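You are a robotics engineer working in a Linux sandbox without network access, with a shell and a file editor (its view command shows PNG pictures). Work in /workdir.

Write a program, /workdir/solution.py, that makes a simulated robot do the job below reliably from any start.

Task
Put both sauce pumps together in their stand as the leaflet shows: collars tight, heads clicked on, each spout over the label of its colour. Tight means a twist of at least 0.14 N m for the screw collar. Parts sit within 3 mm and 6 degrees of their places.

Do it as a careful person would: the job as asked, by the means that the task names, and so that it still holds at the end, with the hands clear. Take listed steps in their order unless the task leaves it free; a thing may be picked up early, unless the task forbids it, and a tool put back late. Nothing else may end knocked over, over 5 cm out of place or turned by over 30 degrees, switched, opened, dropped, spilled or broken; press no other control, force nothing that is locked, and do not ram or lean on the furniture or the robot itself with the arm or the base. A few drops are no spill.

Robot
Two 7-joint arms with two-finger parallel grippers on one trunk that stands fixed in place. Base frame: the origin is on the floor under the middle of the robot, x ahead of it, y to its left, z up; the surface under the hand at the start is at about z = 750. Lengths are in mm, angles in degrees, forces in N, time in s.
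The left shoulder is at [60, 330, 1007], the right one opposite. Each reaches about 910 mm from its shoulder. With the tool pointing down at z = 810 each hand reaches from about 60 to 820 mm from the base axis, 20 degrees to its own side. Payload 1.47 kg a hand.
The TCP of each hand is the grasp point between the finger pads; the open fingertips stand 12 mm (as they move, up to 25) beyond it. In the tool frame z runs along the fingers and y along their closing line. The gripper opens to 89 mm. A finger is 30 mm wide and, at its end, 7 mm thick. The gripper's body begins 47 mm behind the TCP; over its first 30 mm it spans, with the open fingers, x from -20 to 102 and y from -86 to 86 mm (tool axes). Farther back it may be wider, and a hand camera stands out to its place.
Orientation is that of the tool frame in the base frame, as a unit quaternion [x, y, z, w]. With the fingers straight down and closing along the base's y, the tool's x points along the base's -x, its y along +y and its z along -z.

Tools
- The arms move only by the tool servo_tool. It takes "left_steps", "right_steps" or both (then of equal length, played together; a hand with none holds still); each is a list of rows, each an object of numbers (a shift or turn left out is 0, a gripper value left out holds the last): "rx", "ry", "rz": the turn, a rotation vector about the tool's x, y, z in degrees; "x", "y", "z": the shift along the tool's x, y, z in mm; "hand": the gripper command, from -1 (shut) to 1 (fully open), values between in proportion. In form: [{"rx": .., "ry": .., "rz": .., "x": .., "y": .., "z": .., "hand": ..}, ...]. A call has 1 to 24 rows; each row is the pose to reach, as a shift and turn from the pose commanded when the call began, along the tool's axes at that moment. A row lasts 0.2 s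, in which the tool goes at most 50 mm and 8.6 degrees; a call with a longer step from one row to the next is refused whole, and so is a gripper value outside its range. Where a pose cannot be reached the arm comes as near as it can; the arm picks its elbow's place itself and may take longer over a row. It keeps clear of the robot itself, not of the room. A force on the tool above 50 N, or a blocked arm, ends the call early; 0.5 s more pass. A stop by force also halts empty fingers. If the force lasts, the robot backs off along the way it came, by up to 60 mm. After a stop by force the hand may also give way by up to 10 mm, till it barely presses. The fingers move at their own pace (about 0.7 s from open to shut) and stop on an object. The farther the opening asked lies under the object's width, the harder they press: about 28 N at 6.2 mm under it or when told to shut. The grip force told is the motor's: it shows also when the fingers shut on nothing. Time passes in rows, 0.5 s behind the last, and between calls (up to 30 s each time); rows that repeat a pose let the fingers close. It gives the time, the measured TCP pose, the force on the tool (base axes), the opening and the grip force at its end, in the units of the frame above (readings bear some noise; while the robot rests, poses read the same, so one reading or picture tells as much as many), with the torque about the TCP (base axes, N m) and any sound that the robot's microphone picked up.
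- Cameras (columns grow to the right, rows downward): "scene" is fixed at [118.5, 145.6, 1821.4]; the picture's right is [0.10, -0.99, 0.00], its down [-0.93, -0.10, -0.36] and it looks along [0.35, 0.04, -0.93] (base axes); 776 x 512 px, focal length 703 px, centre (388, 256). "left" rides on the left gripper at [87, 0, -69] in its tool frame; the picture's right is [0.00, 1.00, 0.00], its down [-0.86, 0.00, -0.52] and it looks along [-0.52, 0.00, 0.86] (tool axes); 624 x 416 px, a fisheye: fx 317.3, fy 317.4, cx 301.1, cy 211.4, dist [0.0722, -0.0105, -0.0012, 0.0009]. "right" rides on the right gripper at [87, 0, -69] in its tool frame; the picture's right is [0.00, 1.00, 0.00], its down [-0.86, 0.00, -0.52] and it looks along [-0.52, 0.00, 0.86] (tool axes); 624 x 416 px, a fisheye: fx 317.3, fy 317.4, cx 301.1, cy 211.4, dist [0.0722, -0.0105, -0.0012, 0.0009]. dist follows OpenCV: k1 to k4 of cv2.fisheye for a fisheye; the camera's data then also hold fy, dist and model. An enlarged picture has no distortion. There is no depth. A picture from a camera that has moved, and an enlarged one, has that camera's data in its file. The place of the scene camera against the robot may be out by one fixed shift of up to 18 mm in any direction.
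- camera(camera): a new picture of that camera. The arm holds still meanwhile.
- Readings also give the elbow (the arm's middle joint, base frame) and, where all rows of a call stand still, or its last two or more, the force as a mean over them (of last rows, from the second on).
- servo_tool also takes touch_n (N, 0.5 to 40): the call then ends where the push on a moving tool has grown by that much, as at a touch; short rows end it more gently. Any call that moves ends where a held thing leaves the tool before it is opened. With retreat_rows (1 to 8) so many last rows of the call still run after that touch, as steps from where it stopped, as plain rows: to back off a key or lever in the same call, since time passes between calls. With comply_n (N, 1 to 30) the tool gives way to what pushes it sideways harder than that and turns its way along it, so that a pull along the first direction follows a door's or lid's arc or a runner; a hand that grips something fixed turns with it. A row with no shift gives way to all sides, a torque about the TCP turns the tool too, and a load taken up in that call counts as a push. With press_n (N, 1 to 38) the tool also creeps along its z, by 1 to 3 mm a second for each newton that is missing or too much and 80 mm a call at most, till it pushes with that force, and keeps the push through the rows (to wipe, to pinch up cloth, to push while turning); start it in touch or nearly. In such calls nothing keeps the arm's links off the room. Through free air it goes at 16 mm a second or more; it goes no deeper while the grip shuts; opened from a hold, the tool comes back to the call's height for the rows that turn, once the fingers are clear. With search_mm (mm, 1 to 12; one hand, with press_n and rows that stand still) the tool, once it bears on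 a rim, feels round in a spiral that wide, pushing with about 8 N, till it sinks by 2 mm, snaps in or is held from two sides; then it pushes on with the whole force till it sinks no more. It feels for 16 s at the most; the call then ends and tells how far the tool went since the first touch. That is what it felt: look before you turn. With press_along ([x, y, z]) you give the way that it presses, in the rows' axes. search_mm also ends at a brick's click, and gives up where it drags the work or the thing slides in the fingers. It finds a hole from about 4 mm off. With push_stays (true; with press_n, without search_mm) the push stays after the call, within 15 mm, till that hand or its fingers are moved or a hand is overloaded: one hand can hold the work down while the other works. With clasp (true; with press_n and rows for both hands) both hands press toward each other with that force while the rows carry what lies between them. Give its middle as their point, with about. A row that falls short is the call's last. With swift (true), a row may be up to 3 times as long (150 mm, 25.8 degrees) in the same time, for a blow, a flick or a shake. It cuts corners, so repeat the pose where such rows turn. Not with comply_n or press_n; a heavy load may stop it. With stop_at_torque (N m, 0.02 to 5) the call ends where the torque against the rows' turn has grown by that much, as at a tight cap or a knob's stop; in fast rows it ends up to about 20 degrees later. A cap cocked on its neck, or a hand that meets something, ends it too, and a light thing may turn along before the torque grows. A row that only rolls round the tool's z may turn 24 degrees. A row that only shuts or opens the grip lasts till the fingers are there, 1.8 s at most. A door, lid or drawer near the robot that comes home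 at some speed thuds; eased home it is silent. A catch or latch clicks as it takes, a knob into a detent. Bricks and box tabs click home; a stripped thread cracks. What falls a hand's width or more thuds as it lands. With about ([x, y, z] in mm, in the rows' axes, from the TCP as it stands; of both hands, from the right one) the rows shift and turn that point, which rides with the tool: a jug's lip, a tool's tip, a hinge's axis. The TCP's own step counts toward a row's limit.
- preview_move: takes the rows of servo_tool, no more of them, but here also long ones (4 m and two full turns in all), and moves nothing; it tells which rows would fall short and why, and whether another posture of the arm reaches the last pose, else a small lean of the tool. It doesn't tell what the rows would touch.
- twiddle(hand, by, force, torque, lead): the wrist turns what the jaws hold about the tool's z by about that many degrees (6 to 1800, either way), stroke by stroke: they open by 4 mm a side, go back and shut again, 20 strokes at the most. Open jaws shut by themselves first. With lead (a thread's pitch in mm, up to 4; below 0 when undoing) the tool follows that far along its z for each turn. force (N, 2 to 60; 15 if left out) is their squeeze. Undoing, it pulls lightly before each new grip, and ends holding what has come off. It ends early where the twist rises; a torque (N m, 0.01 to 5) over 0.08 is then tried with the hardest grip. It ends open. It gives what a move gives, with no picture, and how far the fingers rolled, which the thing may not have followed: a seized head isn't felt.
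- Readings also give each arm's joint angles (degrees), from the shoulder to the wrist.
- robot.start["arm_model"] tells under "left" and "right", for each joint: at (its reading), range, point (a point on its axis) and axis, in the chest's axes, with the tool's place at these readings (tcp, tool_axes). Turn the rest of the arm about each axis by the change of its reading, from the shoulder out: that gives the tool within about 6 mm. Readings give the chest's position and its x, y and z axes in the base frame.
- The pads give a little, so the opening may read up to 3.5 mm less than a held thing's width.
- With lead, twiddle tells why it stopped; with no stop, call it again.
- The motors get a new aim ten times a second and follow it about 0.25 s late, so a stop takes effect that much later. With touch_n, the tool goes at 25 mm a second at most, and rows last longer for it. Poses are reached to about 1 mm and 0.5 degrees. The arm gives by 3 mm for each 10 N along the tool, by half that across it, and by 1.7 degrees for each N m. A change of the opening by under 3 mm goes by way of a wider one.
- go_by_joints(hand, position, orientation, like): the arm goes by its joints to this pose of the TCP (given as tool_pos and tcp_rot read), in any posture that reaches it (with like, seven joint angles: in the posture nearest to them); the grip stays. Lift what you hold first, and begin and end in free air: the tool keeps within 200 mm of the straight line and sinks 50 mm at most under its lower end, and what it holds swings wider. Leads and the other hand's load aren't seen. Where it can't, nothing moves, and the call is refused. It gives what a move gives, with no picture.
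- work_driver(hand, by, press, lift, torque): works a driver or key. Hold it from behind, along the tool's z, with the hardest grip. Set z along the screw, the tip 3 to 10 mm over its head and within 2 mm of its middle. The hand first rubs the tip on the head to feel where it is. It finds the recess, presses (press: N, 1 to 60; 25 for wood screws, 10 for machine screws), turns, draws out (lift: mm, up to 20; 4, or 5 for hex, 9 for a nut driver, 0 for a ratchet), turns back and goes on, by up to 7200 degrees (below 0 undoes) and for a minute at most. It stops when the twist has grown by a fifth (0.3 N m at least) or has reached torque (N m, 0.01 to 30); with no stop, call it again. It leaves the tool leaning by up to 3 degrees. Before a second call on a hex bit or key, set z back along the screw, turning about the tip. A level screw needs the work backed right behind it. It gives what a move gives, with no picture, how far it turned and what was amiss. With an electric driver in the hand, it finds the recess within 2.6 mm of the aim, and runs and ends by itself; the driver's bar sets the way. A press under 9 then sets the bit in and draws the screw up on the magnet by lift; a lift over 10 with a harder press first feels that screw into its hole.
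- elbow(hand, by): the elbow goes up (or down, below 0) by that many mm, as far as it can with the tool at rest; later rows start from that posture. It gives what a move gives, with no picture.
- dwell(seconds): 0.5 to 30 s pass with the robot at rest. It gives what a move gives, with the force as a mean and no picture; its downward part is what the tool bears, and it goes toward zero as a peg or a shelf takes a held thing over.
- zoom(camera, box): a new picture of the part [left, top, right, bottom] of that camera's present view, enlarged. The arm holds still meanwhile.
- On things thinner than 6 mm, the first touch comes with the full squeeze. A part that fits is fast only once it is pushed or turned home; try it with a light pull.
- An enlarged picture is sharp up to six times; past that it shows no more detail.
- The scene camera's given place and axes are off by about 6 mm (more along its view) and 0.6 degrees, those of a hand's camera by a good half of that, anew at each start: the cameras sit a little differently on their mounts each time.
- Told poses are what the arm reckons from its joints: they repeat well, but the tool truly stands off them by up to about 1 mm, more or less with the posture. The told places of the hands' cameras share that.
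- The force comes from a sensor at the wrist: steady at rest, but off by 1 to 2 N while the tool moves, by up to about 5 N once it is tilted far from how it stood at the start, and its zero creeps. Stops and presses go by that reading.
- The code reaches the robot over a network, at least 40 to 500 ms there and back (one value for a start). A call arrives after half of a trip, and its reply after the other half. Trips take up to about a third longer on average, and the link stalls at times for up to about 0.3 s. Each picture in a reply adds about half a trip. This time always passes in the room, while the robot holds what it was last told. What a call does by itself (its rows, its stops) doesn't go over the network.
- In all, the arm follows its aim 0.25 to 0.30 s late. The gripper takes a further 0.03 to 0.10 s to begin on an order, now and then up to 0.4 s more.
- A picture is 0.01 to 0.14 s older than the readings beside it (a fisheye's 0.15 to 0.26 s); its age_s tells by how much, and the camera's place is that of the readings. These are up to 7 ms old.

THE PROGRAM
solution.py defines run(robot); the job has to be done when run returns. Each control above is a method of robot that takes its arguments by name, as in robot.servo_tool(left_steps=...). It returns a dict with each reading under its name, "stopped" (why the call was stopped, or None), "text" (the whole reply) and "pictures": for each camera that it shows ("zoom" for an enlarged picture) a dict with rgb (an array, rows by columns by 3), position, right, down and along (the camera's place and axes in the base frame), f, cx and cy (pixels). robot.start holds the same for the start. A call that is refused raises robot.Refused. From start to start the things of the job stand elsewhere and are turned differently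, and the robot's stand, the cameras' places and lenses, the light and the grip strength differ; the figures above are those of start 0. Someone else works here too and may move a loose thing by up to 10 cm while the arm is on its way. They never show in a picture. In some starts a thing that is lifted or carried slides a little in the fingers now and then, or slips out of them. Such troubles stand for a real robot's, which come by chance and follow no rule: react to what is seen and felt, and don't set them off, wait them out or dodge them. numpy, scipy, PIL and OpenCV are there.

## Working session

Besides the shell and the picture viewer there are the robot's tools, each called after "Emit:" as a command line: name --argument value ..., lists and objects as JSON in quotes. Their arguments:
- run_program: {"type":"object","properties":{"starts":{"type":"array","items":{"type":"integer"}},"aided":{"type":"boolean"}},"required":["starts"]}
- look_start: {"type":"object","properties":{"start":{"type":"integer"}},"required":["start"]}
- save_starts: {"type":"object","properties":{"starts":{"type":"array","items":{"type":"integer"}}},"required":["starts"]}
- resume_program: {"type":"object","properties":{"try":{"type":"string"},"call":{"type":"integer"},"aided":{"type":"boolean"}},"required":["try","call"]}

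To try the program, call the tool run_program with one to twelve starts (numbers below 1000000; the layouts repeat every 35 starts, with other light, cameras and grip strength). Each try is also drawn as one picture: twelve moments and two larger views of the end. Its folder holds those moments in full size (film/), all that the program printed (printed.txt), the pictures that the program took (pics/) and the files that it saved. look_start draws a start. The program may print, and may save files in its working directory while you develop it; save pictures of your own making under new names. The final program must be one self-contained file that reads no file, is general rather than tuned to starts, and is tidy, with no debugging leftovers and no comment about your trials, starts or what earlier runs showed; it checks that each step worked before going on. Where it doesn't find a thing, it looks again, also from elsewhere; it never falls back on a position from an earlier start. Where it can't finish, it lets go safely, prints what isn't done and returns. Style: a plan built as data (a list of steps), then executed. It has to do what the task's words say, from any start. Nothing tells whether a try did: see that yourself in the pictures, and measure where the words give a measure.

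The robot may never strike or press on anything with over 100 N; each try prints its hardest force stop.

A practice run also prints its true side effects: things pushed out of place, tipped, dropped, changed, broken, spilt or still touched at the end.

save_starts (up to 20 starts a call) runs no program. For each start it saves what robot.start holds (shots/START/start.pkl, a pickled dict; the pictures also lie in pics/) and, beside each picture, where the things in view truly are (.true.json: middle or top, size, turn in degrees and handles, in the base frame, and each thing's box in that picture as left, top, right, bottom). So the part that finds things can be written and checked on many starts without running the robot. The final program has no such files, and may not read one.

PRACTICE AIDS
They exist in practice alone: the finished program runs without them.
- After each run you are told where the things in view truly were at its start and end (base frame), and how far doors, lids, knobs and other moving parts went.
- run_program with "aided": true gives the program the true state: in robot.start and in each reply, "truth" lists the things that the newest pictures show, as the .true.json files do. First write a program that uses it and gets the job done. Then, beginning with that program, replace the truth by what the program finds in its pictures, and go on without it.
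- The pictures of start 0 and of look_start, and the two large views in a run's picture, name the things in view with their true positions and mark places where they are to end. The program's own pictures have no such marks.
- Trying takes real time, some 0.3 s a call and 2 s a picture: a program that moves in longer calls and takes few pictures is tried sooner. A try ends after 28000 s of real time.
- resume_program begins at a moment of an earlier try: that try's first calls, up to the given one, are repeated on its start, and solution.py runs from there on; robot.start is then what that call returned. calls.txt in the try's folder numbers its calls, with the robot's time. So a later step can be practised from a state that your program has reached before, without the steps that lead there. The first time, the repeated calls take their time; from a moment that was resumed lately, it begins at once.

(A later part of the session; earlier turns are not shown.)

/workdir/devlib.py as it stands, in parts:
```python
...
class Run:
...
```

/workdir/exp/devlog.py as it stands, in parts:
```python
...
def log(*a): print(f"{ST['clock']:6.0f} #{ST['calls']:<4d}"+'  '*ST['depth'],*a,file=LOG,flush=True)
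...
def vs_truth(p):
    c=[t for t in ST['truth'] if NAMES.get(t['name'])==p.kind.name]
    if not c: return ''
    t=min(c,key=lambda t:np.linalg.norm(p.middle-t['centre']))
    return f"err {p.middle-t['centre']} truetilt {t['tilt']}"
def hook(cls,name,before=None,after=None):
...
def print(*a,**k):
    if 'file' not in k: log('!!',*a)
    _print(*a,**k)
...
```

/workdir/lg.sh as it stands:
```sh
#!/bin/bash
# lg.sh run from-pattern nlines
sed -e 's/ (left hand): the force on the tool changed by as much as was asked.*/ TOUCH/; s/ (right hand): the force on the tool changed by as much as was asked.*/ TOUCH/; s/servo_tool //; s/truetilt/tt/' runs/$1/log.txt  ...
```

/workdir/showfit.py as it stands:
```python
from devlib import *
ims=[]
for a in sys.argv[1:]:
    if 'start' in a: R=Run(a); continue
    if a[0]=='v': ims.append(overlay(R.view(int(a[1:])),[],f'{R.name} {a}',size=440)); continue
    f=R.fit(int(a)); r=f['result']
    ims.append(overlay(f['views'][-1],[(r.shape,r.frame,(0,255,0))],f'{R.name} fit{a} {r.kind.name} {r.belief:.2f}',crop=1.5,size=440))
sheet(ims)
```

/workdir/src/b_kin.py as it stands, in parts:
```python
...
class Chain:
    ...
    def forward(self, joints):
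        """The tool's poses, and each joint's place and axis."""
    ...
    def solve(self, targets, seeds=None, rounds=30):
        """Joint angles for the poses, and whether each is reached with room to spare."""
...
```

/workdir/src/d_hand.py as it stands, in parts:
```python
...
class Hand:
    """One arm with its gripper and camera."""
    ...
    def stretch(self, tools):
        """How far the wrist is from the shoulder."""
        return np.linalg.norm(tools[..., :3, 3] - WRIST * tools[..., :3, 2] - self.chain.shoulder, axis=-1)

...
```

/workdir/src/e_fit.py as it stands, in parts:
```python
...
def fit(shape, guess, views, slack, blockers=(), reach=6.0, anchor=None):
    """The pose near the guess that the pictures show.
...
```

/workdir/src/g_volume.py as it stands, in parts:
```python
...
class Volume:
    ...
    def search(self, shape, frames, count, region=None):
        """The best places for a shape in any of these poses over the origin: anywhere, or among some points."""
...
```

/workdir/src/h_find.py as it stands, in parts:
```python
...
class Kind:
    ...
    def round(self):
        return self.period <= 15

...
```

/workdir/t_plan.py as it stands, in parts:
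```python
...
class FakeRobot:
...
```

```bash
cd /workdir; export OMP_NUM_THREADS=1 OPENBLAS_NUM_THREADS=1; for s in 43 49 53 66 59; do echo "=== $s"; grep -B4 "!!" runs/020_start$s/log.txt | grep -v '\] gap [0-9.]* \[\]$' | sed -e 's/servo_tool //; s/truetilt/tt/' | cut -c1-170 | tr -s ' ' | head -44; done
```

```text
=== 43
 283 #140 fit19 v33 jar b=1.83 d=[ 0.3 -0.4 -0.1] r=[ 0. 0. -0.1] tilt 0.0 err [-0.9 -1.7 -0.1] tt 0
 287 #143 fit20 v34 held lid b=3.10 d=[-0.1 -0.1 -0.1] r=[ 0. 0. -0.] tilt 0.2 err [-1.3 -1.4 -1.2] tt 0
 287 #143 fit21 v34 jar b=0.98 d=[-0. 0.1 -0.1] r=[ 0. 0.1 -0. ] tilt 0.1 err [-0.9 -1.5 -0.3] tt 0
 287 #143 !! While trying to fit the lid of the red pump: the jar is not where it was thought to be.
--
 604 #344 fit67 v71 spring b=2.89 d=[-2. 0.4 0.3] r=[1.7 3.7 0.1] tilt 4.8 err [-2.9 0.5 -0.9] tt 0
 608 #347 fit68 v72 spring b=2.69 d=[-0.2 0. 0.5] r=[0.1 0.4 0. ] tilt 5.2 err [-3.1 0.6 -0.5] tt 0
 611 #349 . [ 534. -265.6 858.7] F [0. 0.7 0. ] gap 32.8 ['left hand out of reach, approached as far as the arm can: row 5 (row 5: the arm is stretched; short by 
 611 #349 !! While trying to fit the spring of the red pump: the fingers did not get round the spring.
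--
 1283 #661 == see that the green spout is over its label
 1293 #667 fit145 v129 stand b=1.55 d=[ 2.9 0.3 -0.1] r=[-0.1 0. 0. ] tilt 0.1 err [-0.4 -0.6 -0.1] tt 0
 1293 #667 fit146 v129 green head b=2.40 d=[-1.3 -0.5 0.7] r=[-0.1 0.3 0.3] tilt 0.3 
 1293 #667 spout green [-1.1 0.4 0.5 0.2 0.2 0.5] collar [-0.4 -0.1 -6.1 0.4 0.3 1.9]
 1299 #669 !! Both pumps are put together.
=== 49
 620 #281 let_go foot [489.2 541.4 757.3]
 624 #285 fit47 v66 barrel b=2.06 d=[ 0. -0.6 0.4] r=[ 0.3 0.3 -0.2] tilt 0.4 err [-2. 2.7 -0.2] tt 0
 624 #285 pick barrel [489. 540.7 810.8] t0 cost 0.0 left tilt 0 yaw -75 tip [ 0. 0. 94.5] w26.8
 633 #290 fit48 v67 barrel b=0.67 d=[ 0.1 -1.1 -0.2] r=[ -0.5 -3.3 -29.5] tilt 3.2 err [-1.9 1.6 -0.5] tt 0
 633 #290 !! While trying to fit the barrel of the green pump: the barrel is not where it was thought to be.
--
 836 #394 fit69 v90 held ball b=2.10 d=[ 0.1 0. -0. ] r=[0. 0. 0.] tilt 0.4 err [-0.5 1.3 0.5] tt 15
 836 #394 fit70 v90 held ball b=2.79 d=[ 0.1 -0.1 0.1] r=[0. 0. 0.] tilt 21.5 err [-0.4 -0.1 -0.8] tt 15
 836 #394 fit71 v90 barrel b=2.71 d=[ 0. -0. 0.1] r=[-0.1 0. 0.1] tilt 0.5 err [-0. 0.6 -0.6] tt 0
 836 #394 !! While trying to fit the ball of the green pump: the ball sits too deep in the fingers.
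 836 #394 set_down [696.3 -43.8 758.1] tilt 0
 843 #397 . [609.4 5.6 916.1] F [ 0.5 0. -1.1] gap 14.0 ['left hand out of reach, approached as far as the arm can: row 1 (row 1: the arm is stretched; short by 
 843 #397 !! While trying to fit the ball of the green pump: the left arm fell short of its aim.
 843 #397 set_down [696.3 -43.8 758.1] tilt 0
 846 #400 . [608.7 5.5 914.1] F [ 0.1 0.3 -1.3] gap 14.0 ['left hand out of reach, approached as far as the arm can: row 1 (row 1: the arm is stretched; short by 
 846 #400 !! While trying to fit the ball of the green pump: the left arm fell short of its aim.
 846 #400 set_down [696.3 -43.8 758.1] tilt 0
 850 #403 . [608.7 6. 915.5] F [ 0.1 0.1 -0.8] gap 14.0 ['left hand out of reach, approached as far as the arm can: row 1 (row 1: the arm is stretched; short by 
 850 #403 !! While trying to fit the ball of the green pump: the left arm fell short of its aim.
 850 #403 set_down [696.3 -43.8 758.1] tilt 0
 855 #406 . [609.7 5.2 915.8] F [ 0.6 0.5 -0.7] gap 14.0 ['left hand out of reach, approached as far as the arm can: row 1 (row 1: the arm is stretched; short by 
 855 #406 !! While trying to fit the ball of the green pump: the left arm fell short of its aim.
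 855 #406 set_down [696.3 -43.8 758.1] tilt 0
 859 #409 . [609.5 6. 914.8] F [ 0.3 0.4 -1. ] gap 14.0 ['left hand out of reach, approached as far as the arm can: row 1 (row 1: the arm is stretched; short by 
 859 #409 !! While trying to fit the ball of the green pump: the left arm fell short of its aim.
 859 #409 set_down [696.3 -43.8 758.1] tilt 0
 863 #412 . [609.6 5.8 914.6] F [ 0.5 0.5 -1. ] gap 14.0 ['left hand out of reach, approached as far as the arm can: row 1 (row 1: the arm is stretched; short by 
 863 #412 !! While trying to fit the ball of the green pump: the left arm fell short of its aim.
 863 #412 set_down [696.3 -43.8 758.1] tilt 0
 867 #415 . [608.8 5.6 913.9] F [ 0. 0.7 -0.7] gap 14.0 ['left hand out of reach, approached as far as the arm can: row 1 (row 1: the arm is stretched; short by 
 867 #415 !! While trying to fit the ball of the green pump: the left arm fell short of its aim.
 867 #415 set_down [696.3 -43.8 758.1] tilt 0
 870 #418 . [607.6 7.2 914.9] F [ 0.4 0.2 -1.1] gap 14.0 ['left hand out of reach, approached as far as the arm can: row 1 (row 1: the arm is stretched; short by 
 870 #418 !! Not done: fit the ball of the green pump; fit the spring of the red pump; fit the spring of the green pump; fit the plunger of the red pump; fit the plung
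=== 53
 850 #408 install plunger red misfit [ 0.7 -0.4 0.1 0.4 0.5 -0. ]
 850 #408 == fit the plunger of the green pump
 850 #408 pick plunger [ 619.4 -168.2 785.5] t26 cost 6.4 right tilt 11 yaw -0 tip [ 8.8 -0. 35.4] w10.0
 868 #414 fit84 v84 plunger b=0.80 d=[ 1.7 -0.1 -1. ] r=[-0.8 -3.6 0.4] tilt 22.6 err [ 1.1 -0.3 -1.5] tt 26
 868 #414 !! While trying to fit the plunger of the green pump: the plunger is not where it was thought to be.
--
 1428 #614 == see that the green spout is over its label
 1439 #620 fit137 v124 stand b=1.76 d=[-1.4 0.7 -0.2] r=[ 0. -0. -0.] tilt 0.1 err [-0.3 1.4 -0.2] tt 0
 1439 #620 fit138 v124 green head b=2.45 d=[-1. 1.7 0.2] r=[ 0.2 -0. 0. ] tilt 0.5 
 1439 #620 spout green [0.8 0.2 0.2 0.5 0.1 0.3] collar [ 0.3 0.3 -6.2 -0.4 0.6 -0.2]
 1446 #622 !! Both pumps are put together.
=== 66
 402 #164 pick lid [558.1 241.1 757.9] t1 cost 2.2 left tilt 1 yaw 13 tip [-0. -6. 6.] w54.0
 412 #170 fit24 v39 lid b=3.20 d=[-0.5 0.1 0. ] r=[-0.1 0.3 0. ] tilt 0.7 err [-1.4 -0.8 -1. ] tt 0
 418 #173 fit25 v40 lid b=1.42 d=[-0. 0. -0.1] r=[ 0. 0.1 -0.1] tilt 0.7 err [-36.4 61.2 -1.1] tt 0
 418 #173 !! While trying to fit the lid of the green pump: the lid is not where it was thought to be.
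--
 677 #297 fit52 v65 barrel b=3.04 d=[-0.3 -0.5 0.2] r=[-0. -0. 0.1] tilt 0.5 err [ 0.1 -1.5 -0.4] tt 0
 682 #300 fit53 v66 held ball b=1.88 d=[-0.2 -0.1 0.2] r=[0. 0. 0.] tilt 0.3 err [-0.1 -4.1 -0.7] tt 33
 682 #300 fit54 v66 barrel b=2.95 d=[-0.1 0.3 0.6] r=[-0. -0. 0.1] tilt 0.6 err [ 0. -1.2 0.3] tt 0
 682 #300 !! While trying to fit the ball of the red pump: the ball sits too deep in the fingers.
--
 1175 #539 . [704.9 176.3 947.5] F [-0.5 0.5 0. ] gap 37.4 ['right hand out of reach, approached as far as the arm can: row 1 (row 1: the arm is stretched; short by
 1177 #540 . [705.4 177.1 946. ] F [-0.5 0.1 0.2] gap 37.4 ['right hand out of reach, approached as far as the arm can: row 1 (row 1: the arm is stretched; short by
 1178 #541 . [705.3 177.2 946.3] F [-0.8 0.4 0.3] gap 37.4 ['right hand out of reach, approached as far as the arm can: row 1 (row 1: the arm is stretched; short by
 1179 #542 . [705.2 177.2 945.2] F [-0.4 0.1 0.3] gap 37.4 ['right hand out of reach, approached as far as the arm can: row 1 (row 1: the arm is stretched; short by
 1179 #542 !! While trying to fit the collar of the red pump: the collar did not go in.
--
 1287 #604 . [707.6 176.2 940. ] F [-0.5 0.7 0.4] gap 36.6 ['right hand out of reach, approached as far as the arm can: row 1 (row 1: the arm is stretched; short by
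 1288 #605 . [707.6 176.2 939.7] F [-0.4 0.3 0.2] gap 36.6 ['right hand out of reach, approached as far as the arm can: row 1 (row 1: the arm is stretched; short by
 1290 #606 . [707.6 176.4 939.1] F [-0.4 0.3 0.5] gap 36.6 ['right hand out of reach, approached as far as the arm can: row 1 (row 1: the arm is stretched; short by
 1291 #607 . [707.5 176.7 939. ] F [-0.2 0.5 0. ] gap 36.6 ['right hand out of reach, approached as far as the arm can: row 1 (row 1: the arm is stretched; short by
 1291 #607 !! While trying to fit the collar of the red pump: the collar did not go in.
--
 1397 #668 . [707.3 178.1 938.9] F [-0.6 0.3 0.1] gap 36.6 ['right hand out of reach, approached as far as the arm can: row 1 (row 1: the arm is stretched; short by
 1398 #669 . [707.3 178.1 938. ] F [-0.8 0.3 0.4] gap 36.6 ['right hand out of reach, approached as far as the arm can: row 1 (row 1: the arm is stretched; short by
 1400 #670 . [707.3 177.7 937.9] F [-0.2 0.4 0.1] gap 36.6 ['right hand out of reach, approached as far as the arm can: row 2 (row 2: the arm is stretched; short by
 1401 #671 . [707.2 177.8 937.7] F [-0.5 0.4 0.5] gap 36.6 ['right hand out of reach, approached as far as the arm can: row 1 (row 1: the arm is stretched; short by
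 1401 #671 !! While trying to fit the collar of the red pump: the collar did not go in.
--
 1680 #765 insert collar green [709.2 92.9 867.8]
 1690 #769 fit162 v133 held collar b=2.58 d=[-0. -0.7 -0.2] r=[ 0.4 -0.4 -0. ] tilt 0.7 err [ 0. -0.6 -1.5] tt 2
 1690 #769 fit163 v133 barrel b=2.55 d=[ 0.9 -0.4 0.1] r=[-0. 0. 0.2] tilt 0.5 err [ 0.6 -0.4 0.4] tt 0
 1690 #769 fit164 v133 plunger b=0.00 d=[0. 0. 0.] r=[0. 0. 0.] tilt 0.0 err [ 1.2 -0.5 0.4] tt 0
 1690 #769 !! While trying to fit the collar of the green pump: the plunger is not where it was thought to be.
--
 1790 #818 insert collar green [708.8 92.8 867.9]
 1799 #822 fit168 v142 held collar b=2.44 d=[-0.5 -1.3 -0.5] r=[ 0.9 -0.5 0. ] tilt 1.4 err [ 0.3 -0.6 -1.1] tt 2
 1799 #822 fit169 v142 barrel b=2.62 d=[ 1.1 -0.2 0. ] r=[-0.1 -0. -0. ] tilt 0.5 err [ 0.4 -0.3 0.4] tt 0
 1799 #822 fit170 v142 plunger b=0.00 d=[0. 0. 0.] r=[0. 0. 0.] tilt 0.0 err [ 1. -0.3 0.4] tt 0
 1799 #822 !! While trying to fit the collar of the green pump: the plunger is not where it was thought to be.
--
 1894 #870 insert collar green [708.7 93. 867.9]
 1904 #874 fit174 v151 held collar b=2.63 d=[-0.2 -0.7 -0.1] r=[ 0.9 -0.6 0. ] tilt 1.2 err [-0.4 -1.2 -1.8] tt 2
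 1904 #874 fit175 v151 barrel b=2.22 d=[ 1.3 -0.6 0. ] r=[-0. 0. 0.2] tilt 0.4 err [ 0.4 -0.6 0.4] tt 0
 1904 #874 fit176 v151 plunger b=0.00 d=[0. 0. 0.] r=[0. 0. 0.] tilt 0.0 err [ 1. -0.6 0.4] tt 0
=== 59
 264 #129 weigh [ 0.6 -0.5 -0.6] 1.0 gap 52.0
 265 #130 gap 52.0 sq 26.7
 265 #130 insert jar green [645.8 263.2 758. ]
 267 #131 . [662.9 536.7 947.9] F [-0.8 -0.9 0.1] gap 0.0 ['stopped in row 3 : the held thing left the tool']
 267 #131 !! While trying to fit the jar of the green pump: the jar slipped out of the fingers.
--
 349 #168 fit17 v42 jar b=2.36 d=[-0.1 0.1 0.1] r=[-0. 0.1 0. ] tilt 90.2 err [-0.1 1.3 -0.9] tt 90
 352 #170 . [665.6 540. 840.4] F [-0.1 -0.5 0.5] gap 88.8 ['left hand out of reach, approached as far as the arm can: row 3 (row 3: the arm is stretched; short by 
 352 #171 REFUSED row 1 steps farther than a row can; nothing moved
 352 #171 !! While trying to fit the jar of the green pump: row 1 steps farther than a row can; nothing moved.
--
 366 #180 fit19 v44 jar b=2.39 d=[-0.1 0.1 0.3] r=[ 0.2 -0. -0. ] tilt 90.1 err [-0.3 -0.3 0.2] tt 90
 369 #182 . [689.5 556.3 836.5] F [-0.2 0. 3.3] gap 89.5 ['left hand out of reach, approached as far as the arm can: row 4 (row 4: the arm is stretched; short by 
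 369 #183 REFUSED row 1 steps farther than a row can; nothing moved
 369 #183 !! While trying to fit the jar of the green pump: row 1 steps farther than a row can; nothing moved.
--
 379 #190 fit20 v45 jar b=3.43 d=[ 3.8 6.3 -0.5] r=[-0.3 0.7 -2.8] tilt 90.9 err [-0.5 -0. -0.3] tt 90
 384 #193 fit21 v46 jar b=2.65 d=[ 0.2 -0.1 -0.3] r=[ 0.6 -0.4 0.1] tilt 90.2 err [-1.2 0.9 -0.7] tt 90
 387 #195 . [678.8 549.7 837.3] F [-0.6 -1.3 2.5] gap 89.2 ['left hand out of reach, approached as far as the arm can: row 3 (row 3: the arm is stretched; short by 
 387 #195 !! While trying to fit the jar of the green pump: the fingers did not get round the jar.
--
 447 #227 fit24 v55 jar b=2.81 d=[ 0. -0.1 0.1] r=[ 0.2 0.1 -0. ] tilt 90.0 err [ 0.4 -0.2 -0.6] tt 90
 449 #229 . [671.9 548.2 840. ] F [-0.4 -0.8 0.3] gap 88.8 ['left hand out of reach, approached as far as the arm can: row 3 (row 3: the arm is stretched; short by 
 449 #230 REFUSED row 1 steps farther than a row can; nothing moved
 449 #230 !! While trying to fit the jar of the green pump: row 1 steps farther than a row can; nothing moved.
 452 #232 pick jar [736.4 568.8 783.4] t90 cost 30.8 left tilt 45 yaw -60 tip [-9. -8.5 44. ] w88.0
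 460 #237 fit25 v56 jar b=3.07 d=[-0.4 1.2 -0.3] r=[0.2 0.2 0.1] tilt 90.0 err [ 0. -0. -0.9] tt 90
 464 #238 . [656.3 554.4 839.2] F [-0.2 -0.6 1.4] gap 88.8 ['stopped in row 9 : TOUCH']
 464 #238 !! While trying to fit the jar of the green pump: something is in the way of the jar.
--
 498 #264 fit27 v63 jar b=2.78 d=[-0. 0.1 -0.2] r=[-0.2 0.1 -0.1] tilt 90.1 err [-0.2 0.5 -1.3] tt 90
 500 #266 . [676.6 546.4 839.2] F [-0.7 -0.6 0.2] gap 88.8 ['left hand out of reach, approached as far as the arm can: row 3 (row 3: the arm is stretched; short by 
 500 #267 REFUSED row 1 steps farther than a row can; nothing moved
 500 #267 !! While trying to fit the jar of the green pump: row 1 steps farther than a row can; nothing moved.
--
 511 #274 fit28 v64 jar b=3.01 d=[ 0.5 -0.7 0.9] r=[-0.3 -0.4 -0.2] tilt 90.0 err [ 0.3 -0.3 -0.4] tt 90
 516 #277 fit29 v65 jar b=2.55 d=[0.1 0. 0.2] r=[ 0.2 -0.1 -0. ] tilt 89.9 err [ 0.4 -0.3 -0.2] tt 90
 518 #279 . [676. 548.7 838.2] F [-0.5 -0.8 2.4] gap 89.2 ['left hand out of reach, approached as far as the arm can: row 4 (row 4: the arm is stretched; short by 
 518 #279 !! While trying to fit the jar of the green pump: the fingers did not get round the jar.
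 528 #284 !! Not done: fit the jar of the green pump; fit the lid of the red pump; fit the lid of the green pump; fit the barrel of the red pump; fit the barrel of the
```

```bash
cd /workdir; export OMP_NUM_THREADS=1 OPENBLAS_NUM_THREADS=1; grep -n "ELBOW\|^WRIST" src_v4/*.py; ls runs/020_start66 | head; grep -c . runs/020_start66/calls.txt; sed -n 538,541p runs/020_start66/calls.txt | cut -c1-300; grep -c "stretched" runs/020_*/log.txt; grep -h "out of reach" runs/0[12][790]_*/log.txt | sed 's/.*(row [0-9]*: //' | cut -c1-30 | sort | uniq -c;  cat > t_str.py <<'E'
from t_plan import *
F=FakeRobot(66); H=[Hand(F,'left'),Hand(F,'right')]
h=H[0]; print(h.chain.low,h.chain.high,h.chain.shoulder)
for e in (0,5,10,15,20,25,30,35,40,45,50,60):
    for w in (40,80):
        T,P,_=h.chain.forward([0,40,0,e,0,w,0]); print(e,w,h.stretch(T).round(1),np.linalg.norm(P[0]-h.chain.shoulder,axis=1).round(),end=' | ')
    print()
for run in ('020_start66','020_start43','020_start59','020_start49','019_start10'):
    R=Run(run); F=FakeRobot(int(run.split('start')[1])); H={s:Hand(F,s) for s in('left','right')}
    o=[(H[v['side']].stretch(v['tool']).round(),H[v['side']].chain.solve(v['tool'])[0][0,3].round(),v['call'],v['tool'][:3,3].round()) for v in R.R['views']]
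    print(run,*sorted(o,key=lambda t:-t[0])[:8],sep='\n  ')
E
python3 t_str.py
```

```text
src_v4/b_kin.py:51:        low[3] = ELBOW_LEAST
src_v4/b_kin.py:75:ELBOW_LEAST = 34.0
src_v4/d_hand.py:12:WRIST, REACH = 245.0, 720.0  # the wrist lies so far behind the grasp point, and at most so far from the shoulder
calls.txt
film
film.png
log.txt
pics
printed.txt
rec.pkl
solution.py
1253
538 1174.1 s servo_tool
539 1175.3 s servo_tool
540 1176.7 s servo_tool
541 1177.9 s servo_tool
runs/020_start36/log.txt:0
runs/020_start37/log.txt:0
runs/020_start41/log.txt:1
runs/020_start42/log.txt:0
runs/020_start43/log.txt:2
runs/020_start45/log.txt:0
runs/020_start46/log.txt:0
runs/020_start47/log.txt:0
runs/020_start49/log.txt:8
runs/020_start53/log.txt:0
runs/020_start59/log.txt:6
runs/020_start66/log.txt:91
      1   1205 #542  !! While trying t
      7   1209 #544  !! While trying t
    108 the arm is stretched; short by
[-175. -116. -175.   -3. -175.  -95. -175.] [175. 118. 175. 181. 175. 178. 175.] [  60.17  329.89 1007.  ]
0 40 [690.7] [  0.   0. 293. 298. 636. 636. 759.] | 0 80 [711.6] [  0.   0. 293. 298. 636. 636. 729.] | 
5 40 [697.6] [  0.   0. 293. 298. 641. 641. 764.] | 5 80 [716.8] [  0.   0. 293. 298. 641. 641. 731.] | 
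10 40 [703.3] [  0.   0. 293. 298. 645. 645. 767.] | 10 80 [720.7] [  0.   0. 293. 298. 645. 645. 732.] | 
15 40 [707.6] [  0.   0. 293. 298. 647. 647. 769.] | 15 80 [723.3] [  0.   0. 293. 298. 647. 647. 731.] | 
20 40 [710.7] [  0.   0. 293. 298. 649. 649. 769.] | 20 80 [724.6] [  0.   0. 293. 298. 649. 649. 729.] | 
25 40 [712.4] [  0.   0. 293. 298. 649. 649. 768.] | 25 80 [724.5] [  0.   0. 293. 298. 649. 649. 725.] | 
30 40 [712.8] [  0.   0. 293. 298. 648. 648. 766.] | 30 80 [723.] [  0.   0. 293. 298. 648. 648. 721.] | 
35 40 [711.9] [  0.   0. 293. 298. 645. 645. 762.] | 35 80 [720.3] [  0.   0. 293. 298. 645. 645. 714.] | 
40 40 [709.7] [  0.   0. 293. 298. 642. 642. 757.] | 40 80 [716.2] [  0.   0. 293. 298. 642. 642. 707.] | 
45 40 [706.1] [  0.   0. 293. 298. 637. 637. 751.] | 45 80 [710.8] [  0.   0. 293. 298. 637. 637. 698.] | 
50 40 [701.3] [  0.   0. 293. 298. 631. 631. 743.] | 50 80 [704.1] [  0.   0. 293. 298. 631. 631. 688.] | 
60 40 [687.7] [  0.   0. 293. 298. 615. 615. 723.] | 60 80 [686.8] [  0.   0. 293. 298. 615. 615. 665.] | 
020_start66
  (np.float64(725.0), np.float64(30.0), 1135, array([704.,  89., 941.]))
  (np.float64(723.0), np.float64(30.0), 528, array([703., 174., 963.]))
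  (np.float64(722.0), np.float64(30.0), 507, array([708., 176., 960.]))
  (np.float64(722.0), np.float64(30.0), 593, array([708., 177., 951.]))
  (np.float64(722.0), np.float64(30.0), 636, array([707., 177., 953.]))
  (np.float64(722.0), np.float64(30.0), 657, array([705., 176., 953.]))
  (np.float64(721.0), np.float64(30.0), 572, array([710., 179., 948.]))
  (np.float64(719.0), np.float64(38.0), 360, array([702.,  95., 910.]))
020_start43
  (np.float64(725.0), np.float64(30.0), 388, array([618., 191., 952.]))
  (np.float64(708.0), np.float64(50.0), 347, array([ 524., -252.,  868.]))
  (np.float64(708.0), np.float64(48.0), 537, array([ 744., -166.,  903.]))
  (np.float64(708.0), np.float64(48.0), 540, array([ 751., -145.,  821.]))
  (np.float64(706.0), np.float64(50.0), 385, array([598., 172., 989.]))
  (np.float64(702.0), np.float64(53.0), 344, array([ 519., -252.,  939.]))
  (np.float64(698.0), np.float64(55.0), 314, array([690., -67., 899.]))
  (np.float64(697.0), np.float64(55.0), 476, array([ 612.,   98., 1000.]))
020_start59
  (np.float64(709.0), np.float64(37.0), 274, array([643., 569., 907.]))
  (np.float64(708.0), np.float64(47.0), 53, array([ 598.,  785., 1030.]))
  (np.float64(708.0), np.float64(47.0), 146, array([746., 545., 991.]))
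  (np.float64(708.0), np.float64(39.0), 177, array([647., 585., 915.]))
  (np.float64(708.0), np.float64(42.0), 193, array([669., 546., 838.]))
  (np.float64(708.0), np.float64(49.0), 211, array([796., 480., 991.]))
  (np.float64(708.0), np.float64(39.0), 224, array([647., 558., 910.]))
  (np.float64(708.0), np.float64(37.0), 237, array([634., 581., 907.]))
020_start49
  (np.float64(708.0), np.float64(45.0), 90, array([ 699., -124.,  986.]))
  (np.float64(707.0), np.float64(47.0), 77, array([683.,  56., 954.]))
  (np.float64(707.0), np.float64(47.0), 80, array([708., 122., 954.]))
  (np.float64(707.0), np.float64(46.0), 93, array([674., -59., 986.]))
  (np.float64(688.0), np.float64(61.0), 103, array([753., 307., 954.]))
  (np.float64(688.0), np.float64(61.0), 106, array([750., 398., 954.]))
  (np.float64(684.0), np.float64(62.0), 155, array([747., 451., 934.]))
  (np.float64(684.0), np.float64(62.0), 158, array([753., 490., 871.]))
019_start10
  (np.float64(722.0), np.float64(30.0), 238, array([730., 141., 986.]))
  (np.float64(709.0), np.float64(48.0), 314, array([744.,  39., 819.]))
  (np.float64(709.0), np.float64(43.0), 504, array([ 700.,  154., 1011.]))
  (np.float64(708.0), np.float64(49.0), 311, array([726.,  30., 902.]))
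  (np.float64(708.0), np.float64(46.0), 507, array([722., 148., 936.]))
  (np.float64(708.0), np.float64(46.0), 516, array([718., 151., 961.]))
  (np.float64(707.0), np.float64(49.0), 235, array([ 706.,  126., 1022.]))
  (np.float64(707.0), np.float64(47.0), 262, array([ 759.,  238., 1023.]))
```

```bash
cd /workdir; export OMP_NUM_THREADS=1 OPENBLAS_NUM_THREADS=1; python3 showfit.py 020_start37 27 020_start43 21 020_start49 48 020_start53 84 020_start66 164 53 020_start49 70 020_start59 21; sed -n 1,95p src/e_fit.py
```

```text
# ---------------------------------------------------------------- fitting shapes to pictures

def outline_from(shape, frame, eye, blockers, steepest=0.15):
    """The edge samples seen from the eye: their hubs, places, directions and normals."""
    hubs, ways = carry(frame, shape.edges[:, :3]), shape.edges[:, 3:6] @ frame[:3, :3].T
    across = np.cross(ways, unit(hubs - eye))
    normals = unit(across)
    places = hubs + normals * shape.edges[:, 6:]
    seen = np.linalg.norm(across, axis=1) > steepest
    solids = np.vstack([shape.solids_at(frame), blockers])
    if len(solids):
        seen &= ~hidden(places, eye, solids)
    return hubs[seen], places[seen], np.cross(unit(hubs - eye), normals)[seen], normals[seen]


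def in_the_way(blockers, eye, shape, frame):
    """The solids of those other parts that may hide this shape."""
    ray = np.linspace(carry(frame, shape.middle), eye, 24)
    solids = [part.shape.solids_at(part.frame) for part in blockers
              if np.linalg.norm(ray - part.middle, axis=1).min() < shape.radius + part.shape.radius]
    return np.vstack([shape.solids[:0], *solids])


class Profiles:
    """How strongly the pictures show an edge at each distance from each of a shape's edge samples."""

    HALF = 14

    def __init__(self, shape, frame, views, blockers, reach):
        ticks = np.arange(-self.HALF - 1, self.HALF + 2)
        rows = []
        for view in views:
            solids = np.vstack([view.own_solids, in_the_way(blockers, view.eye, shape, frame)])
            hubs, places, ways, normals = outline_from(shape, frame, view.eye, solids)
            inside = view.shows(places)
            if inside.sum() < 6:
                continue
            hubs, places, ways, normals = hubs[inside], places[inside], ways[inside], normals[inside]
            pixel = np.median(view.project(places)[1]) / view.matrix[0, 0]
            step = max(0.6 * pixel, reach / self.HALF)
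            along = np.array([-1, 0, 1]) * max(1.3 * pixel, 0.5)
            grid = (places[:, None, None] + step * ticks[:, None, None] * normals[:, None, None]
                    + along[:, None] * ways[:, None, None])
            shade = view.shades(grid)
            slopes = shade[:, 2:] - shade[:, :-2]
            slope = np.linalg.norm(slopes.mean(axis=2), axis=-1)
            unevenness = np.linalg.norm(slopes[:, :, 0] - slopes[:, :, 2], axis=-1)
            clarity = slope ** 2 / (slope ** 2 + FAINT ** 2 + 0.5 * unevenness ** 2)
            rows.append((hubs, normals, np.full(len(hubs), step), np.full(len(hubs), pixel), slope, clarity))
        if not rows:
            raise Trouble("it is out of sight")
        self.hubs, self.normals, self.step, self.pixel, slope, clarity = (np.concatenate(c) for c in zip(*rows))
        before, here, after = slope[:, :-2], slope[:, 1:-1], slope[:, 2:]
        peak = (here > before) & (here >= after)
        between = 0.5 * (after - before) / np.maximum(2 * here - before - after, 1e-6)
        strength = clarity[:, 1:-1] * peak
        best = np.argsort(-strength, axis=1)[:, :6]
        self.strength = np.take_along_axis(strength, best, axis=1)
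        self.offset = np.take_along_axis(ticks[2:-2] + between * peak, best, axis=1) * self.step[:, None]

    def levers(self, anchor):
        """How far each sample goes along its normal for a shift or turn in the anchor's axes."""
        turn = anchor[:3, :3]
        return np.hstack([self.normals @ turn, np.radians(np.cross(self.hubs - anchor[:3, 3], self.normals)) @ turn])

    def agreement(self, moves, width):
        """For each sample moved by each of `moves`, how well it meets an edge."""
        miss = (self.offset[:, None] - moves[:, :, None]) / width[:, None, None]
        return (self.strength[:, None] * np.exp(-0.5 * miss ** 2)).max(axis=2)

    def score(self):
        """The share of samples that lie on an edge, beyond what chance gives."""
        width = np.maximum(0.45, 0.7 * self.pixel)
        hit = self.agreement(np.zeros((len(width), 1)), width).mean()
        chance = self.agreement(self.step[:, None] * np.linspace(-11, 11, 12), width).mean()
        return (hit - chance) / (1 - chance)

    def best_guess(self, levers, slack):
        """Of many moves within the slack, the one that meets the most edges."""
        ticks = np.arange(-self.HALF, self.HALF + 1)
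        table = self.agreement(self.step[:, None] * ticks, 1.6 * self.step)
        table[:, [0, -1]] = table.mean(axis=1, keepdims=True)
        tries = SCATTER * np.minimum(slack, 0.6 * self.HALF * self.step.min() / (np.abs(levers).max(axis=0) + 1e-9))
        index = np.clip(np.rint(levers @ tries.T / self.step[:, None]), -self.HALF, self.HALF).astype(int)
        return tries[np.take_along_axis(table, index + self.HALF, axis=1).sum(axis=0).argmax()]

    def settle(self, levers, move, so_far, slack, widths):
        """The move that lays the samples on the edges nearest to them."""
        for width in widths:
            width = np.maximum(width, 0.6 * self.pixel)[:, None]
            weights = self.strength * np.exp(-0.5 * ((self.offset - (levers @ move)[:, None]) / width) ** 2)
            weights /= (weights.sum(axis=1, keepdims=True) + 0.2) * (0.5 + self.pixel[:, None]) ** 2 * 4
            normal = levers.T @ (levers * weights.sum(axis=1, keepdims=True)) + np.diag(slack ** -2.0)
```

View /workdir/v/a.png

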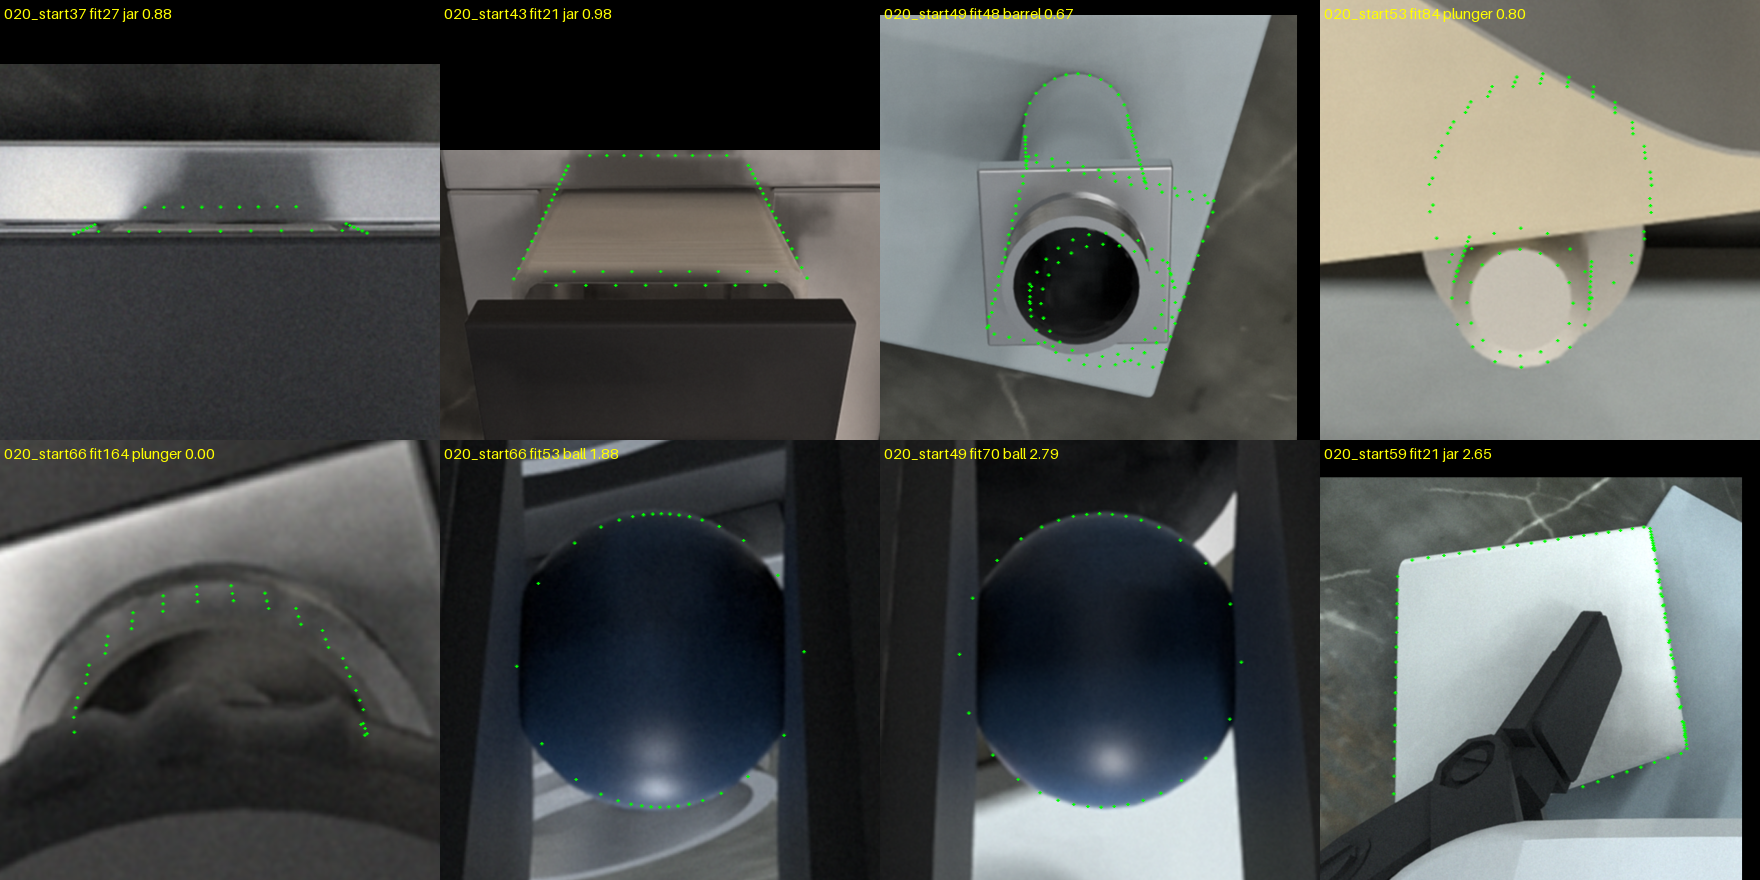

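```bash
cd /workdir; ./lg.sh 020_start66 "== fit the ball of the red" 34; ./lg.sh 020_start49 "== fit the ball of the green" 14; grep -h "held ball" runs/020_*/log.txt | sed 's/.*held ball//' | tr -s ' ' | awk 'NR%2==0' | cut -c1-120 | head -40
```

```text
 637 #278 == fit the ball of the red pump
 637 #278 pick ball [472.7 189.7 757.5] t0 cost 3.9 left tilt 0 yaw -90 tip [-0. 0. 2.] w14
 649 #284 fit48 v63 ball b=3.00 d=[-0.5 0.1 0. ] r=[0. 0. 0.] tilt 0.0 err [-0.8 -1.2 0.5] tt 0
 656 #287 fit49 v64 ball b=2.99 d=[-0.1 0. -0.2] r=[0. 0. 0.] tilt 0.0 err [-0.9 -1.2 0.3] tt 0
 664 #291 weigh [-0.1 -0.3 -0.2] 0.4 gap 14.1
 666 #292 gap 14.1 sq 21.9
 666 #292 insert ball red [724.3 185.3 767.7]
 677 #297 fit50 v65 held ball b=2.17 d=[-0.1 -0.3 0.2] r=[0. 0. 0.] tilt 0.3 err [-0.6 -0.5 0.4] tt 14
 677 #297 fit51 v65 held ball b=2.70 d=[-0. -0. 0.] r=[0. 0. 0.] tilt 29.2 err [-0.3 -3.1 -2.4] tt 14
 677 #297 fit52 v65 barrel b=3.04 d=[-0.3 -0.5 0.2] r=[-0. -0. 0.1] tilt 0.5 err [ 0.1 -1.5 -0.4] tt 0
 682 #300 fit53 v66 held ball b=1.88 d=[-0.2 -0.1 0.2] r=[0. 0. 0.] tilt 0.3 err [-0.1 -4.1 -0.7] tt 33
 682 #300 fit54 v66 barrel b=2.95 d=[-0.1 0.3 0.6] r=[-0. -0. 0.1] tilt 0.6 err [ 0. -1.2 0.3] tt 0
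 682 #300 !! While trying to fit the ball of the red pump: the ball sits too deep in the fingers.
 682 #300 set_down [472.1 189.8 750.3] tilt 0
 696 #306 fit55 v67 held ball b=2.70 d=[-0.7 -0.1 -0.5] r=[0. 0. 0.] tilt 0.5 err [-0.4 3.3 -1.5] tt 30
 701 #308 . [472.8 175.1 779.7] F [-0.4 0.3 -0.5] gap 14.1 ['stopped in row 5 : TOUCH']
 701 #308 let_go foot [472.2 189.4 754.3]
 705 #310 pick ball [472.2 189.4 761.3] t0 cost 3.9 left tilt 0 yaw 75 tip [-0. -0. 2.] w14
 715 #315 fit56 v68 ball b=2.46 d=[ 0.5 -2.1 0.8] r=[0. 0. 0.] tilt 0.1 err [-0.3 1.3 5.1] tt 39
 721 #318 fit57 v69 ball b=2.48 d=[-0.3 -1.1 -3.2] r=[0. 0. 0.] tilt 0.1 err [-0.5 0.2 1.9] tt 39
 731 #322 weigh [-0.1 -0.1 0. ] 0.1 gap 14.1
 732 #323 gap 14.1 sq 21.8
 732 #323 insert ball red [722.1 185.3 768.3]
 740 #327 fit58 v70 held ball b=2.26 d=[-0.3 0.2 -0.1] r=[0. 0. 0.] tilt 0.2 err [-0.5 0.4 1.9] tt 39
 740 #327 fit59 v70 barrel b=3.14 d=[-0.2 0.1 0. ] r=[-0. -0. -0.] tilt 0.6 err [-0.2 -1.1 0.3] tt 0
 746 #330 fit60 v71 held ball b=2.65 d=[-0.2 0.3 -0.1] r=[0. 0. 0.] tilt 0.4 err [-0.2 0.5 1.2] tt 39
 746 #330 fit61 v71 barrel b=3.19 d=[-0. 0. -0.] r=[-0. -0. -0.] tilt 0.6 err [-0.2 -1.1 0.3] tt 0
 750 #332 let_go foot [721.6 185.5 873.1]
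 752 #333 . [722. 185. 900.] F [ 0.5 -0.2 0.3] gap 28.5 ['heard: thud']
 754 #334 bore_is_blue red
 760 #339 fit62 v72 barrel b=2.96 d=[ 0.3 -0. -0.1] r=[-0. 0. -0.] tilt 0.6 err [ 0. -1.1 0.2] tt 0
 760 #339 blue True
 760 #339 install ball red misfit [0. 0. 0. 0. 0. 0.]
 760 #339 == fit the ball of the green pump
 760 #339 pick ball [ 614. -169.4 764.1] t0 cost 7.3 right tilt 0 yaw -90 tip [-0. 6. 4.] w14
 798 #373 == fit the ball of the green pump
 798 #373 pick ball [695.8 -44.2 765.1] t0 cost 10.2 left tilt 15 yaw -45 tip [ 8.1 -8.1 6.9] w14
 809 #379 fit65 v87 ball b=2.64 d=[ 0.6 0.5 -0. ] r=[0. 0. 0.] tilt 0.0 err [1.4 0.2 0. ] tt 0
 815 #382 fit66 v88 ball b=2.51 d=[-0. -0. 0.1] r=[0. 0. 0.] tilt 0.0 err [1.3 0.2 0.1] tt 0
 822 #386 weigh [-0.4 0. 0.1] 0.4 gap 14.0
 824 #387 gap 14.0 sq 27.9
 824 #387 insert ball green [617.4 186.1 767.6]
 831 #391 fit67 v89 held ball b=2.10 d=[-0.3 -0.5 0.3] r=[0. 0. 0.] tilt 0.3 err [-0.4 0.9 -0.1] tt 15
 831 #391 fit68 v89 barrel b=2.67 d=[-0.5 0.3 0.1] r=[-0. 0. -0.] tilt 0.6 err [-0. 0.6 -0.6] tt 0
 836 #394 fit69 v90 held ball b=2.10 d=[ 0.1 0. -0. ] r=[0. 0. 0.] tilt 0.4 err [-0.5 1.3 0.5] tt 15
 836 #394 fit70 v90 held ball b=2.79 d=[ 0.1 -0.1 0.1] r=[0. 0. 0.] tilt 21.5 err [-0.4 -0.1 -0.8] tt 15
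 836 #394 fit71 v90 barrel b=2.71 d=[ 0. -0. 0.1] r=[-0.1 0. 0.1] tilt 0.5 err [-0. 0.6 -0.6] tt 0
 836 #394 !! While trying to fit the ball of the green pump: the ball sits too deep in the fingers.
 836 #394 set_down [696.3 -43.8 758.1] tilt 0
 843 #397 . [609.4 5.6 916.1] F [ 0.5 0. -1.1] gap 14.0 ['left hand out of reach, approached as far as the arm can: row 1 (row 1: the arm is stretched; short by 15.0 mm']
 b=3.05 d=[-0.1 -0. 0. ] r=[0. 0. 0.] tilt 14.7 err [-0.8 -1.3 -2.2] truetilt 0
 b=2.49 d=[ 0. 0. -0.1] r=[0. 0. 0.] tilt 8.0 err [-1.2 -1. -3.3] truetilt 30
 b=2.74 d=[ 0.4 -0.1 0. ] r=[0. 0. 0.] tilt 29.8 err [ 2.2 2.5 -2.4] truetilt 1
 b=2.29 d=[-0.4 0.1 -0. ] r=[0. 0. 0.] tilt 0.3 err [-0.5 0.1 0.9] truetilt 1
 b=2.05 d=[-0.1 -0.1 -0. ] r=[0. 0. 0.] tilt 0.2 err [-0.4 0.3 -0.6] truetilt 15
 b=2.33 d=[ 0.4 -0.4 -0.3] r=[0. 0. 0.] tilt 0.2 err [-0.7 0.3 0.8] truetilt 1
 b=2.63 d=[0.4 0.2 0.3] r=[0. 0. 0.] tilt 0.3 err [-0.4 3.8 0.2] truetilt 30
 b=2.55 d=[0.2 0.1 0.1] r=[0. 0. 0.] tilt 0.3 err [0.3 0.4 0. ] truetilt 0
 b=2.18 d=[ 0.1 0.1 -0.1] r=[0. 0. 0.] tilt 0.3 err [-0.5 -1.2 -0.5] truetilt 0
 b=2.16 d=[-0. -0. -0.] r=[0. 0. 0.] tilt 0.2 err [-0.1 -0.2 -0.8] truetilt 0
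 b=2.69 d=[-0.1 0.1 0.1] r=[0. 0. 0.] tilt 0.2 err [-3.1 2.7 -2.6] truetilt 15
 b=2.23 d=[-0.2 -0.2 -0.2] r=[0. 0. 0.] tilt 0.5 err [-0.5 -1.1 -0.1] truetilt 1
 b=1.96 d=[-0. -0. -0.] r=[0. 0. 0.] tilt 0.2 err [-0.1 -0.2 0.2] truetilt 15
 b=2.29 d=[ 0. -0. -0.] r=[0. 0. 0.] tilt 0.2 err [-2. 2.1 -3. ] truetilt 15
 b=2.31 d=[ 0. -0. 0.] r=[0. 0. 0.] tilt 0.4 err [ 0.2 -0. -0.5] truetilt 1
 b=2.07 d=[ 0. 0. -0.] r=[0. 0. 0.] tilt 25.9 err [0.4 3.2 2.8] truetilt 1
 b=2.12 d=[ 0. 0. -0.] r=[0. 0. 0.] tilt 14.8 err [1.4 6.3 0.2] truetilt 30
 b=2.64 d=[0.1 0.1 0.1] r=[0. 0. 0.] tilt 0.4 err [0.1 0.6 0.3] truetilt 0
 b=2.10 d=[ 0.1 0. -0. ] r=[0. 0. 0.] tilt 0.4 err [-0.5 1.3 0.5] truetilt 15
 b=1.65 d=[-0.2 -0.1 -0. ] r=[0. 0. 0.] tilt 0.1 err [-0.7 0.6 0.4] truetilt 1
 b=2.52 d=[ 0. -0. 0.1] r=[0. 0. 0.] tilt 0.2 err [ 2.2 -2.2 -0.7] truetilt 30
 b=2.52 d=[ 0. -0.2 -0.1] r=[0. 0. 0.] tilt 0.3 err [ 0.2 1.2 -1.2] truetilt 0
 b=2.70 d=[-0. -0. 0.] r=[0. 0. 0.] tilt 29.2 err [-0.3 -3.1 -2.4] truetilt 14
 b=2.70 d=[-0.7 -0.1 -0.5] r=[0. 0. 0.] tilt 0.5 err [-0.4 3.3 -1.5] truetilt 30
 b=2.65 d=[-0.2 0.3 -0.1] r=[0. 0. 0.] tilt 0.4 err [-0.2 0.5 1.2] truetilt 39
 b=2.45 d=[ 0. -0. -0.] r=[0. 0. 0.] tilt 0.3 err [-0.2 -0.9 -0.4] truetilt 16
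```

```bash
cd /workdir; python3 - <<'E'
import glob,re
for f in sorted(glob.glob('runs/020_*/log.txt')):
    prev=None
    for l in open(f):
        m=re.search(r'fit(\d+) v(\d+) held (.*?) b=(\S+) d=(\[.*?\]) r=(\[.*?\]) tilt (\S+)(.*)',l)
        if m:
            if prev and prev[2]==m[2] and m[3]!='ball': print(f[5:16],m[1],m[3],prev[4],'>',m[4],'tilt',prev[7],m[7],' '.join(prev[8].split()),'|',' '.join(m[8].split()))
            prev=m
E
echo; python3 - <<'E'
import glob,re,numpy as np,collections
D=collections.defaultdict(list)
for f in sorted(glob.glob('/workdir/runs/020_*/log.txt')):
    last={}
    for l in open(f):
        m=re.search(r'fit(\d+) v(\d+) held (.*?) b=(\S+) d=.*err \[(.*?)\]',l)
        if m: last[m[2]]=(m[3],float(m[4]),np.linalg.norm(np.array(m[5].split(),float)),f[13:24],m[1])
    for v in last.values(): D[v[0]].append(v[1:])
for k,v in D.items(): print(k,len(v),'b',np.percentile([a[0] for a in v],[0,10,50]).round(1),'err',np.percentile([a[1] for a in v],[50,90,100]).round(1),[(a[2],a[3],round(a[1],1)) for a in v if a[1]>3.2 and k!='ball'])
W=collections.defaultdict(list)
for f in sorted(glob.glob('/workdir/runs/020_*/log.txt')):
    for l in open(f):
        m=re.search(r'pick (.*?) \[',l)
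        if m: k=m[1]
        m=re.search(r'weigh \[.*\] (\S+)',l)
        if m: W[k].append(float(m[1]))
for k,v in W.items(): print(k,len(v),np.percentile(v,[50,90,100]).round(1))
E
```

```text
jar 40 b [1.5 1.9 2.1] err [1.6 2.2 2.8] []
lid 41 b [2.4 2.7 3. ] err [1.7 2.3 2.9] []
barrel 40 b [2.  2.1 2.6] err [0.9 2.1 2.8] []
ball 39 b [1.9 2.1 2.5] err [2.  4.4 6.5] []
spring 32 b [1.9 2.4 3.1] err [1.4 3.  3.3] [('/020_start3', '72', np.float64(3.3))]
plunger 34 b [1.2 1.5 1.8] err [1.  1.4 2. ] []
collar 62 b [2.1 2.3 2.6] err [1.2 1.7 2.2] []
red head 18 b [2.3 2.4 2.6] err [1.2 1.7 2. ] []
jar 22 [0.9 1.2 1.3]
lid 22 [0.7 0.9 1.2]
barrel 22 [1.2 1.5 1.8]
ball 19 [0.3 0.5 0.9]
spring 16 [0.3 0.6 0.8]
plunger 20 [0.4 0.8 1. ]
collar 27 [0.4 0.6 0.8]
red head 10 [0.3 0.5 0.5]
green head 11 [0.4 0.7 0.8]
```

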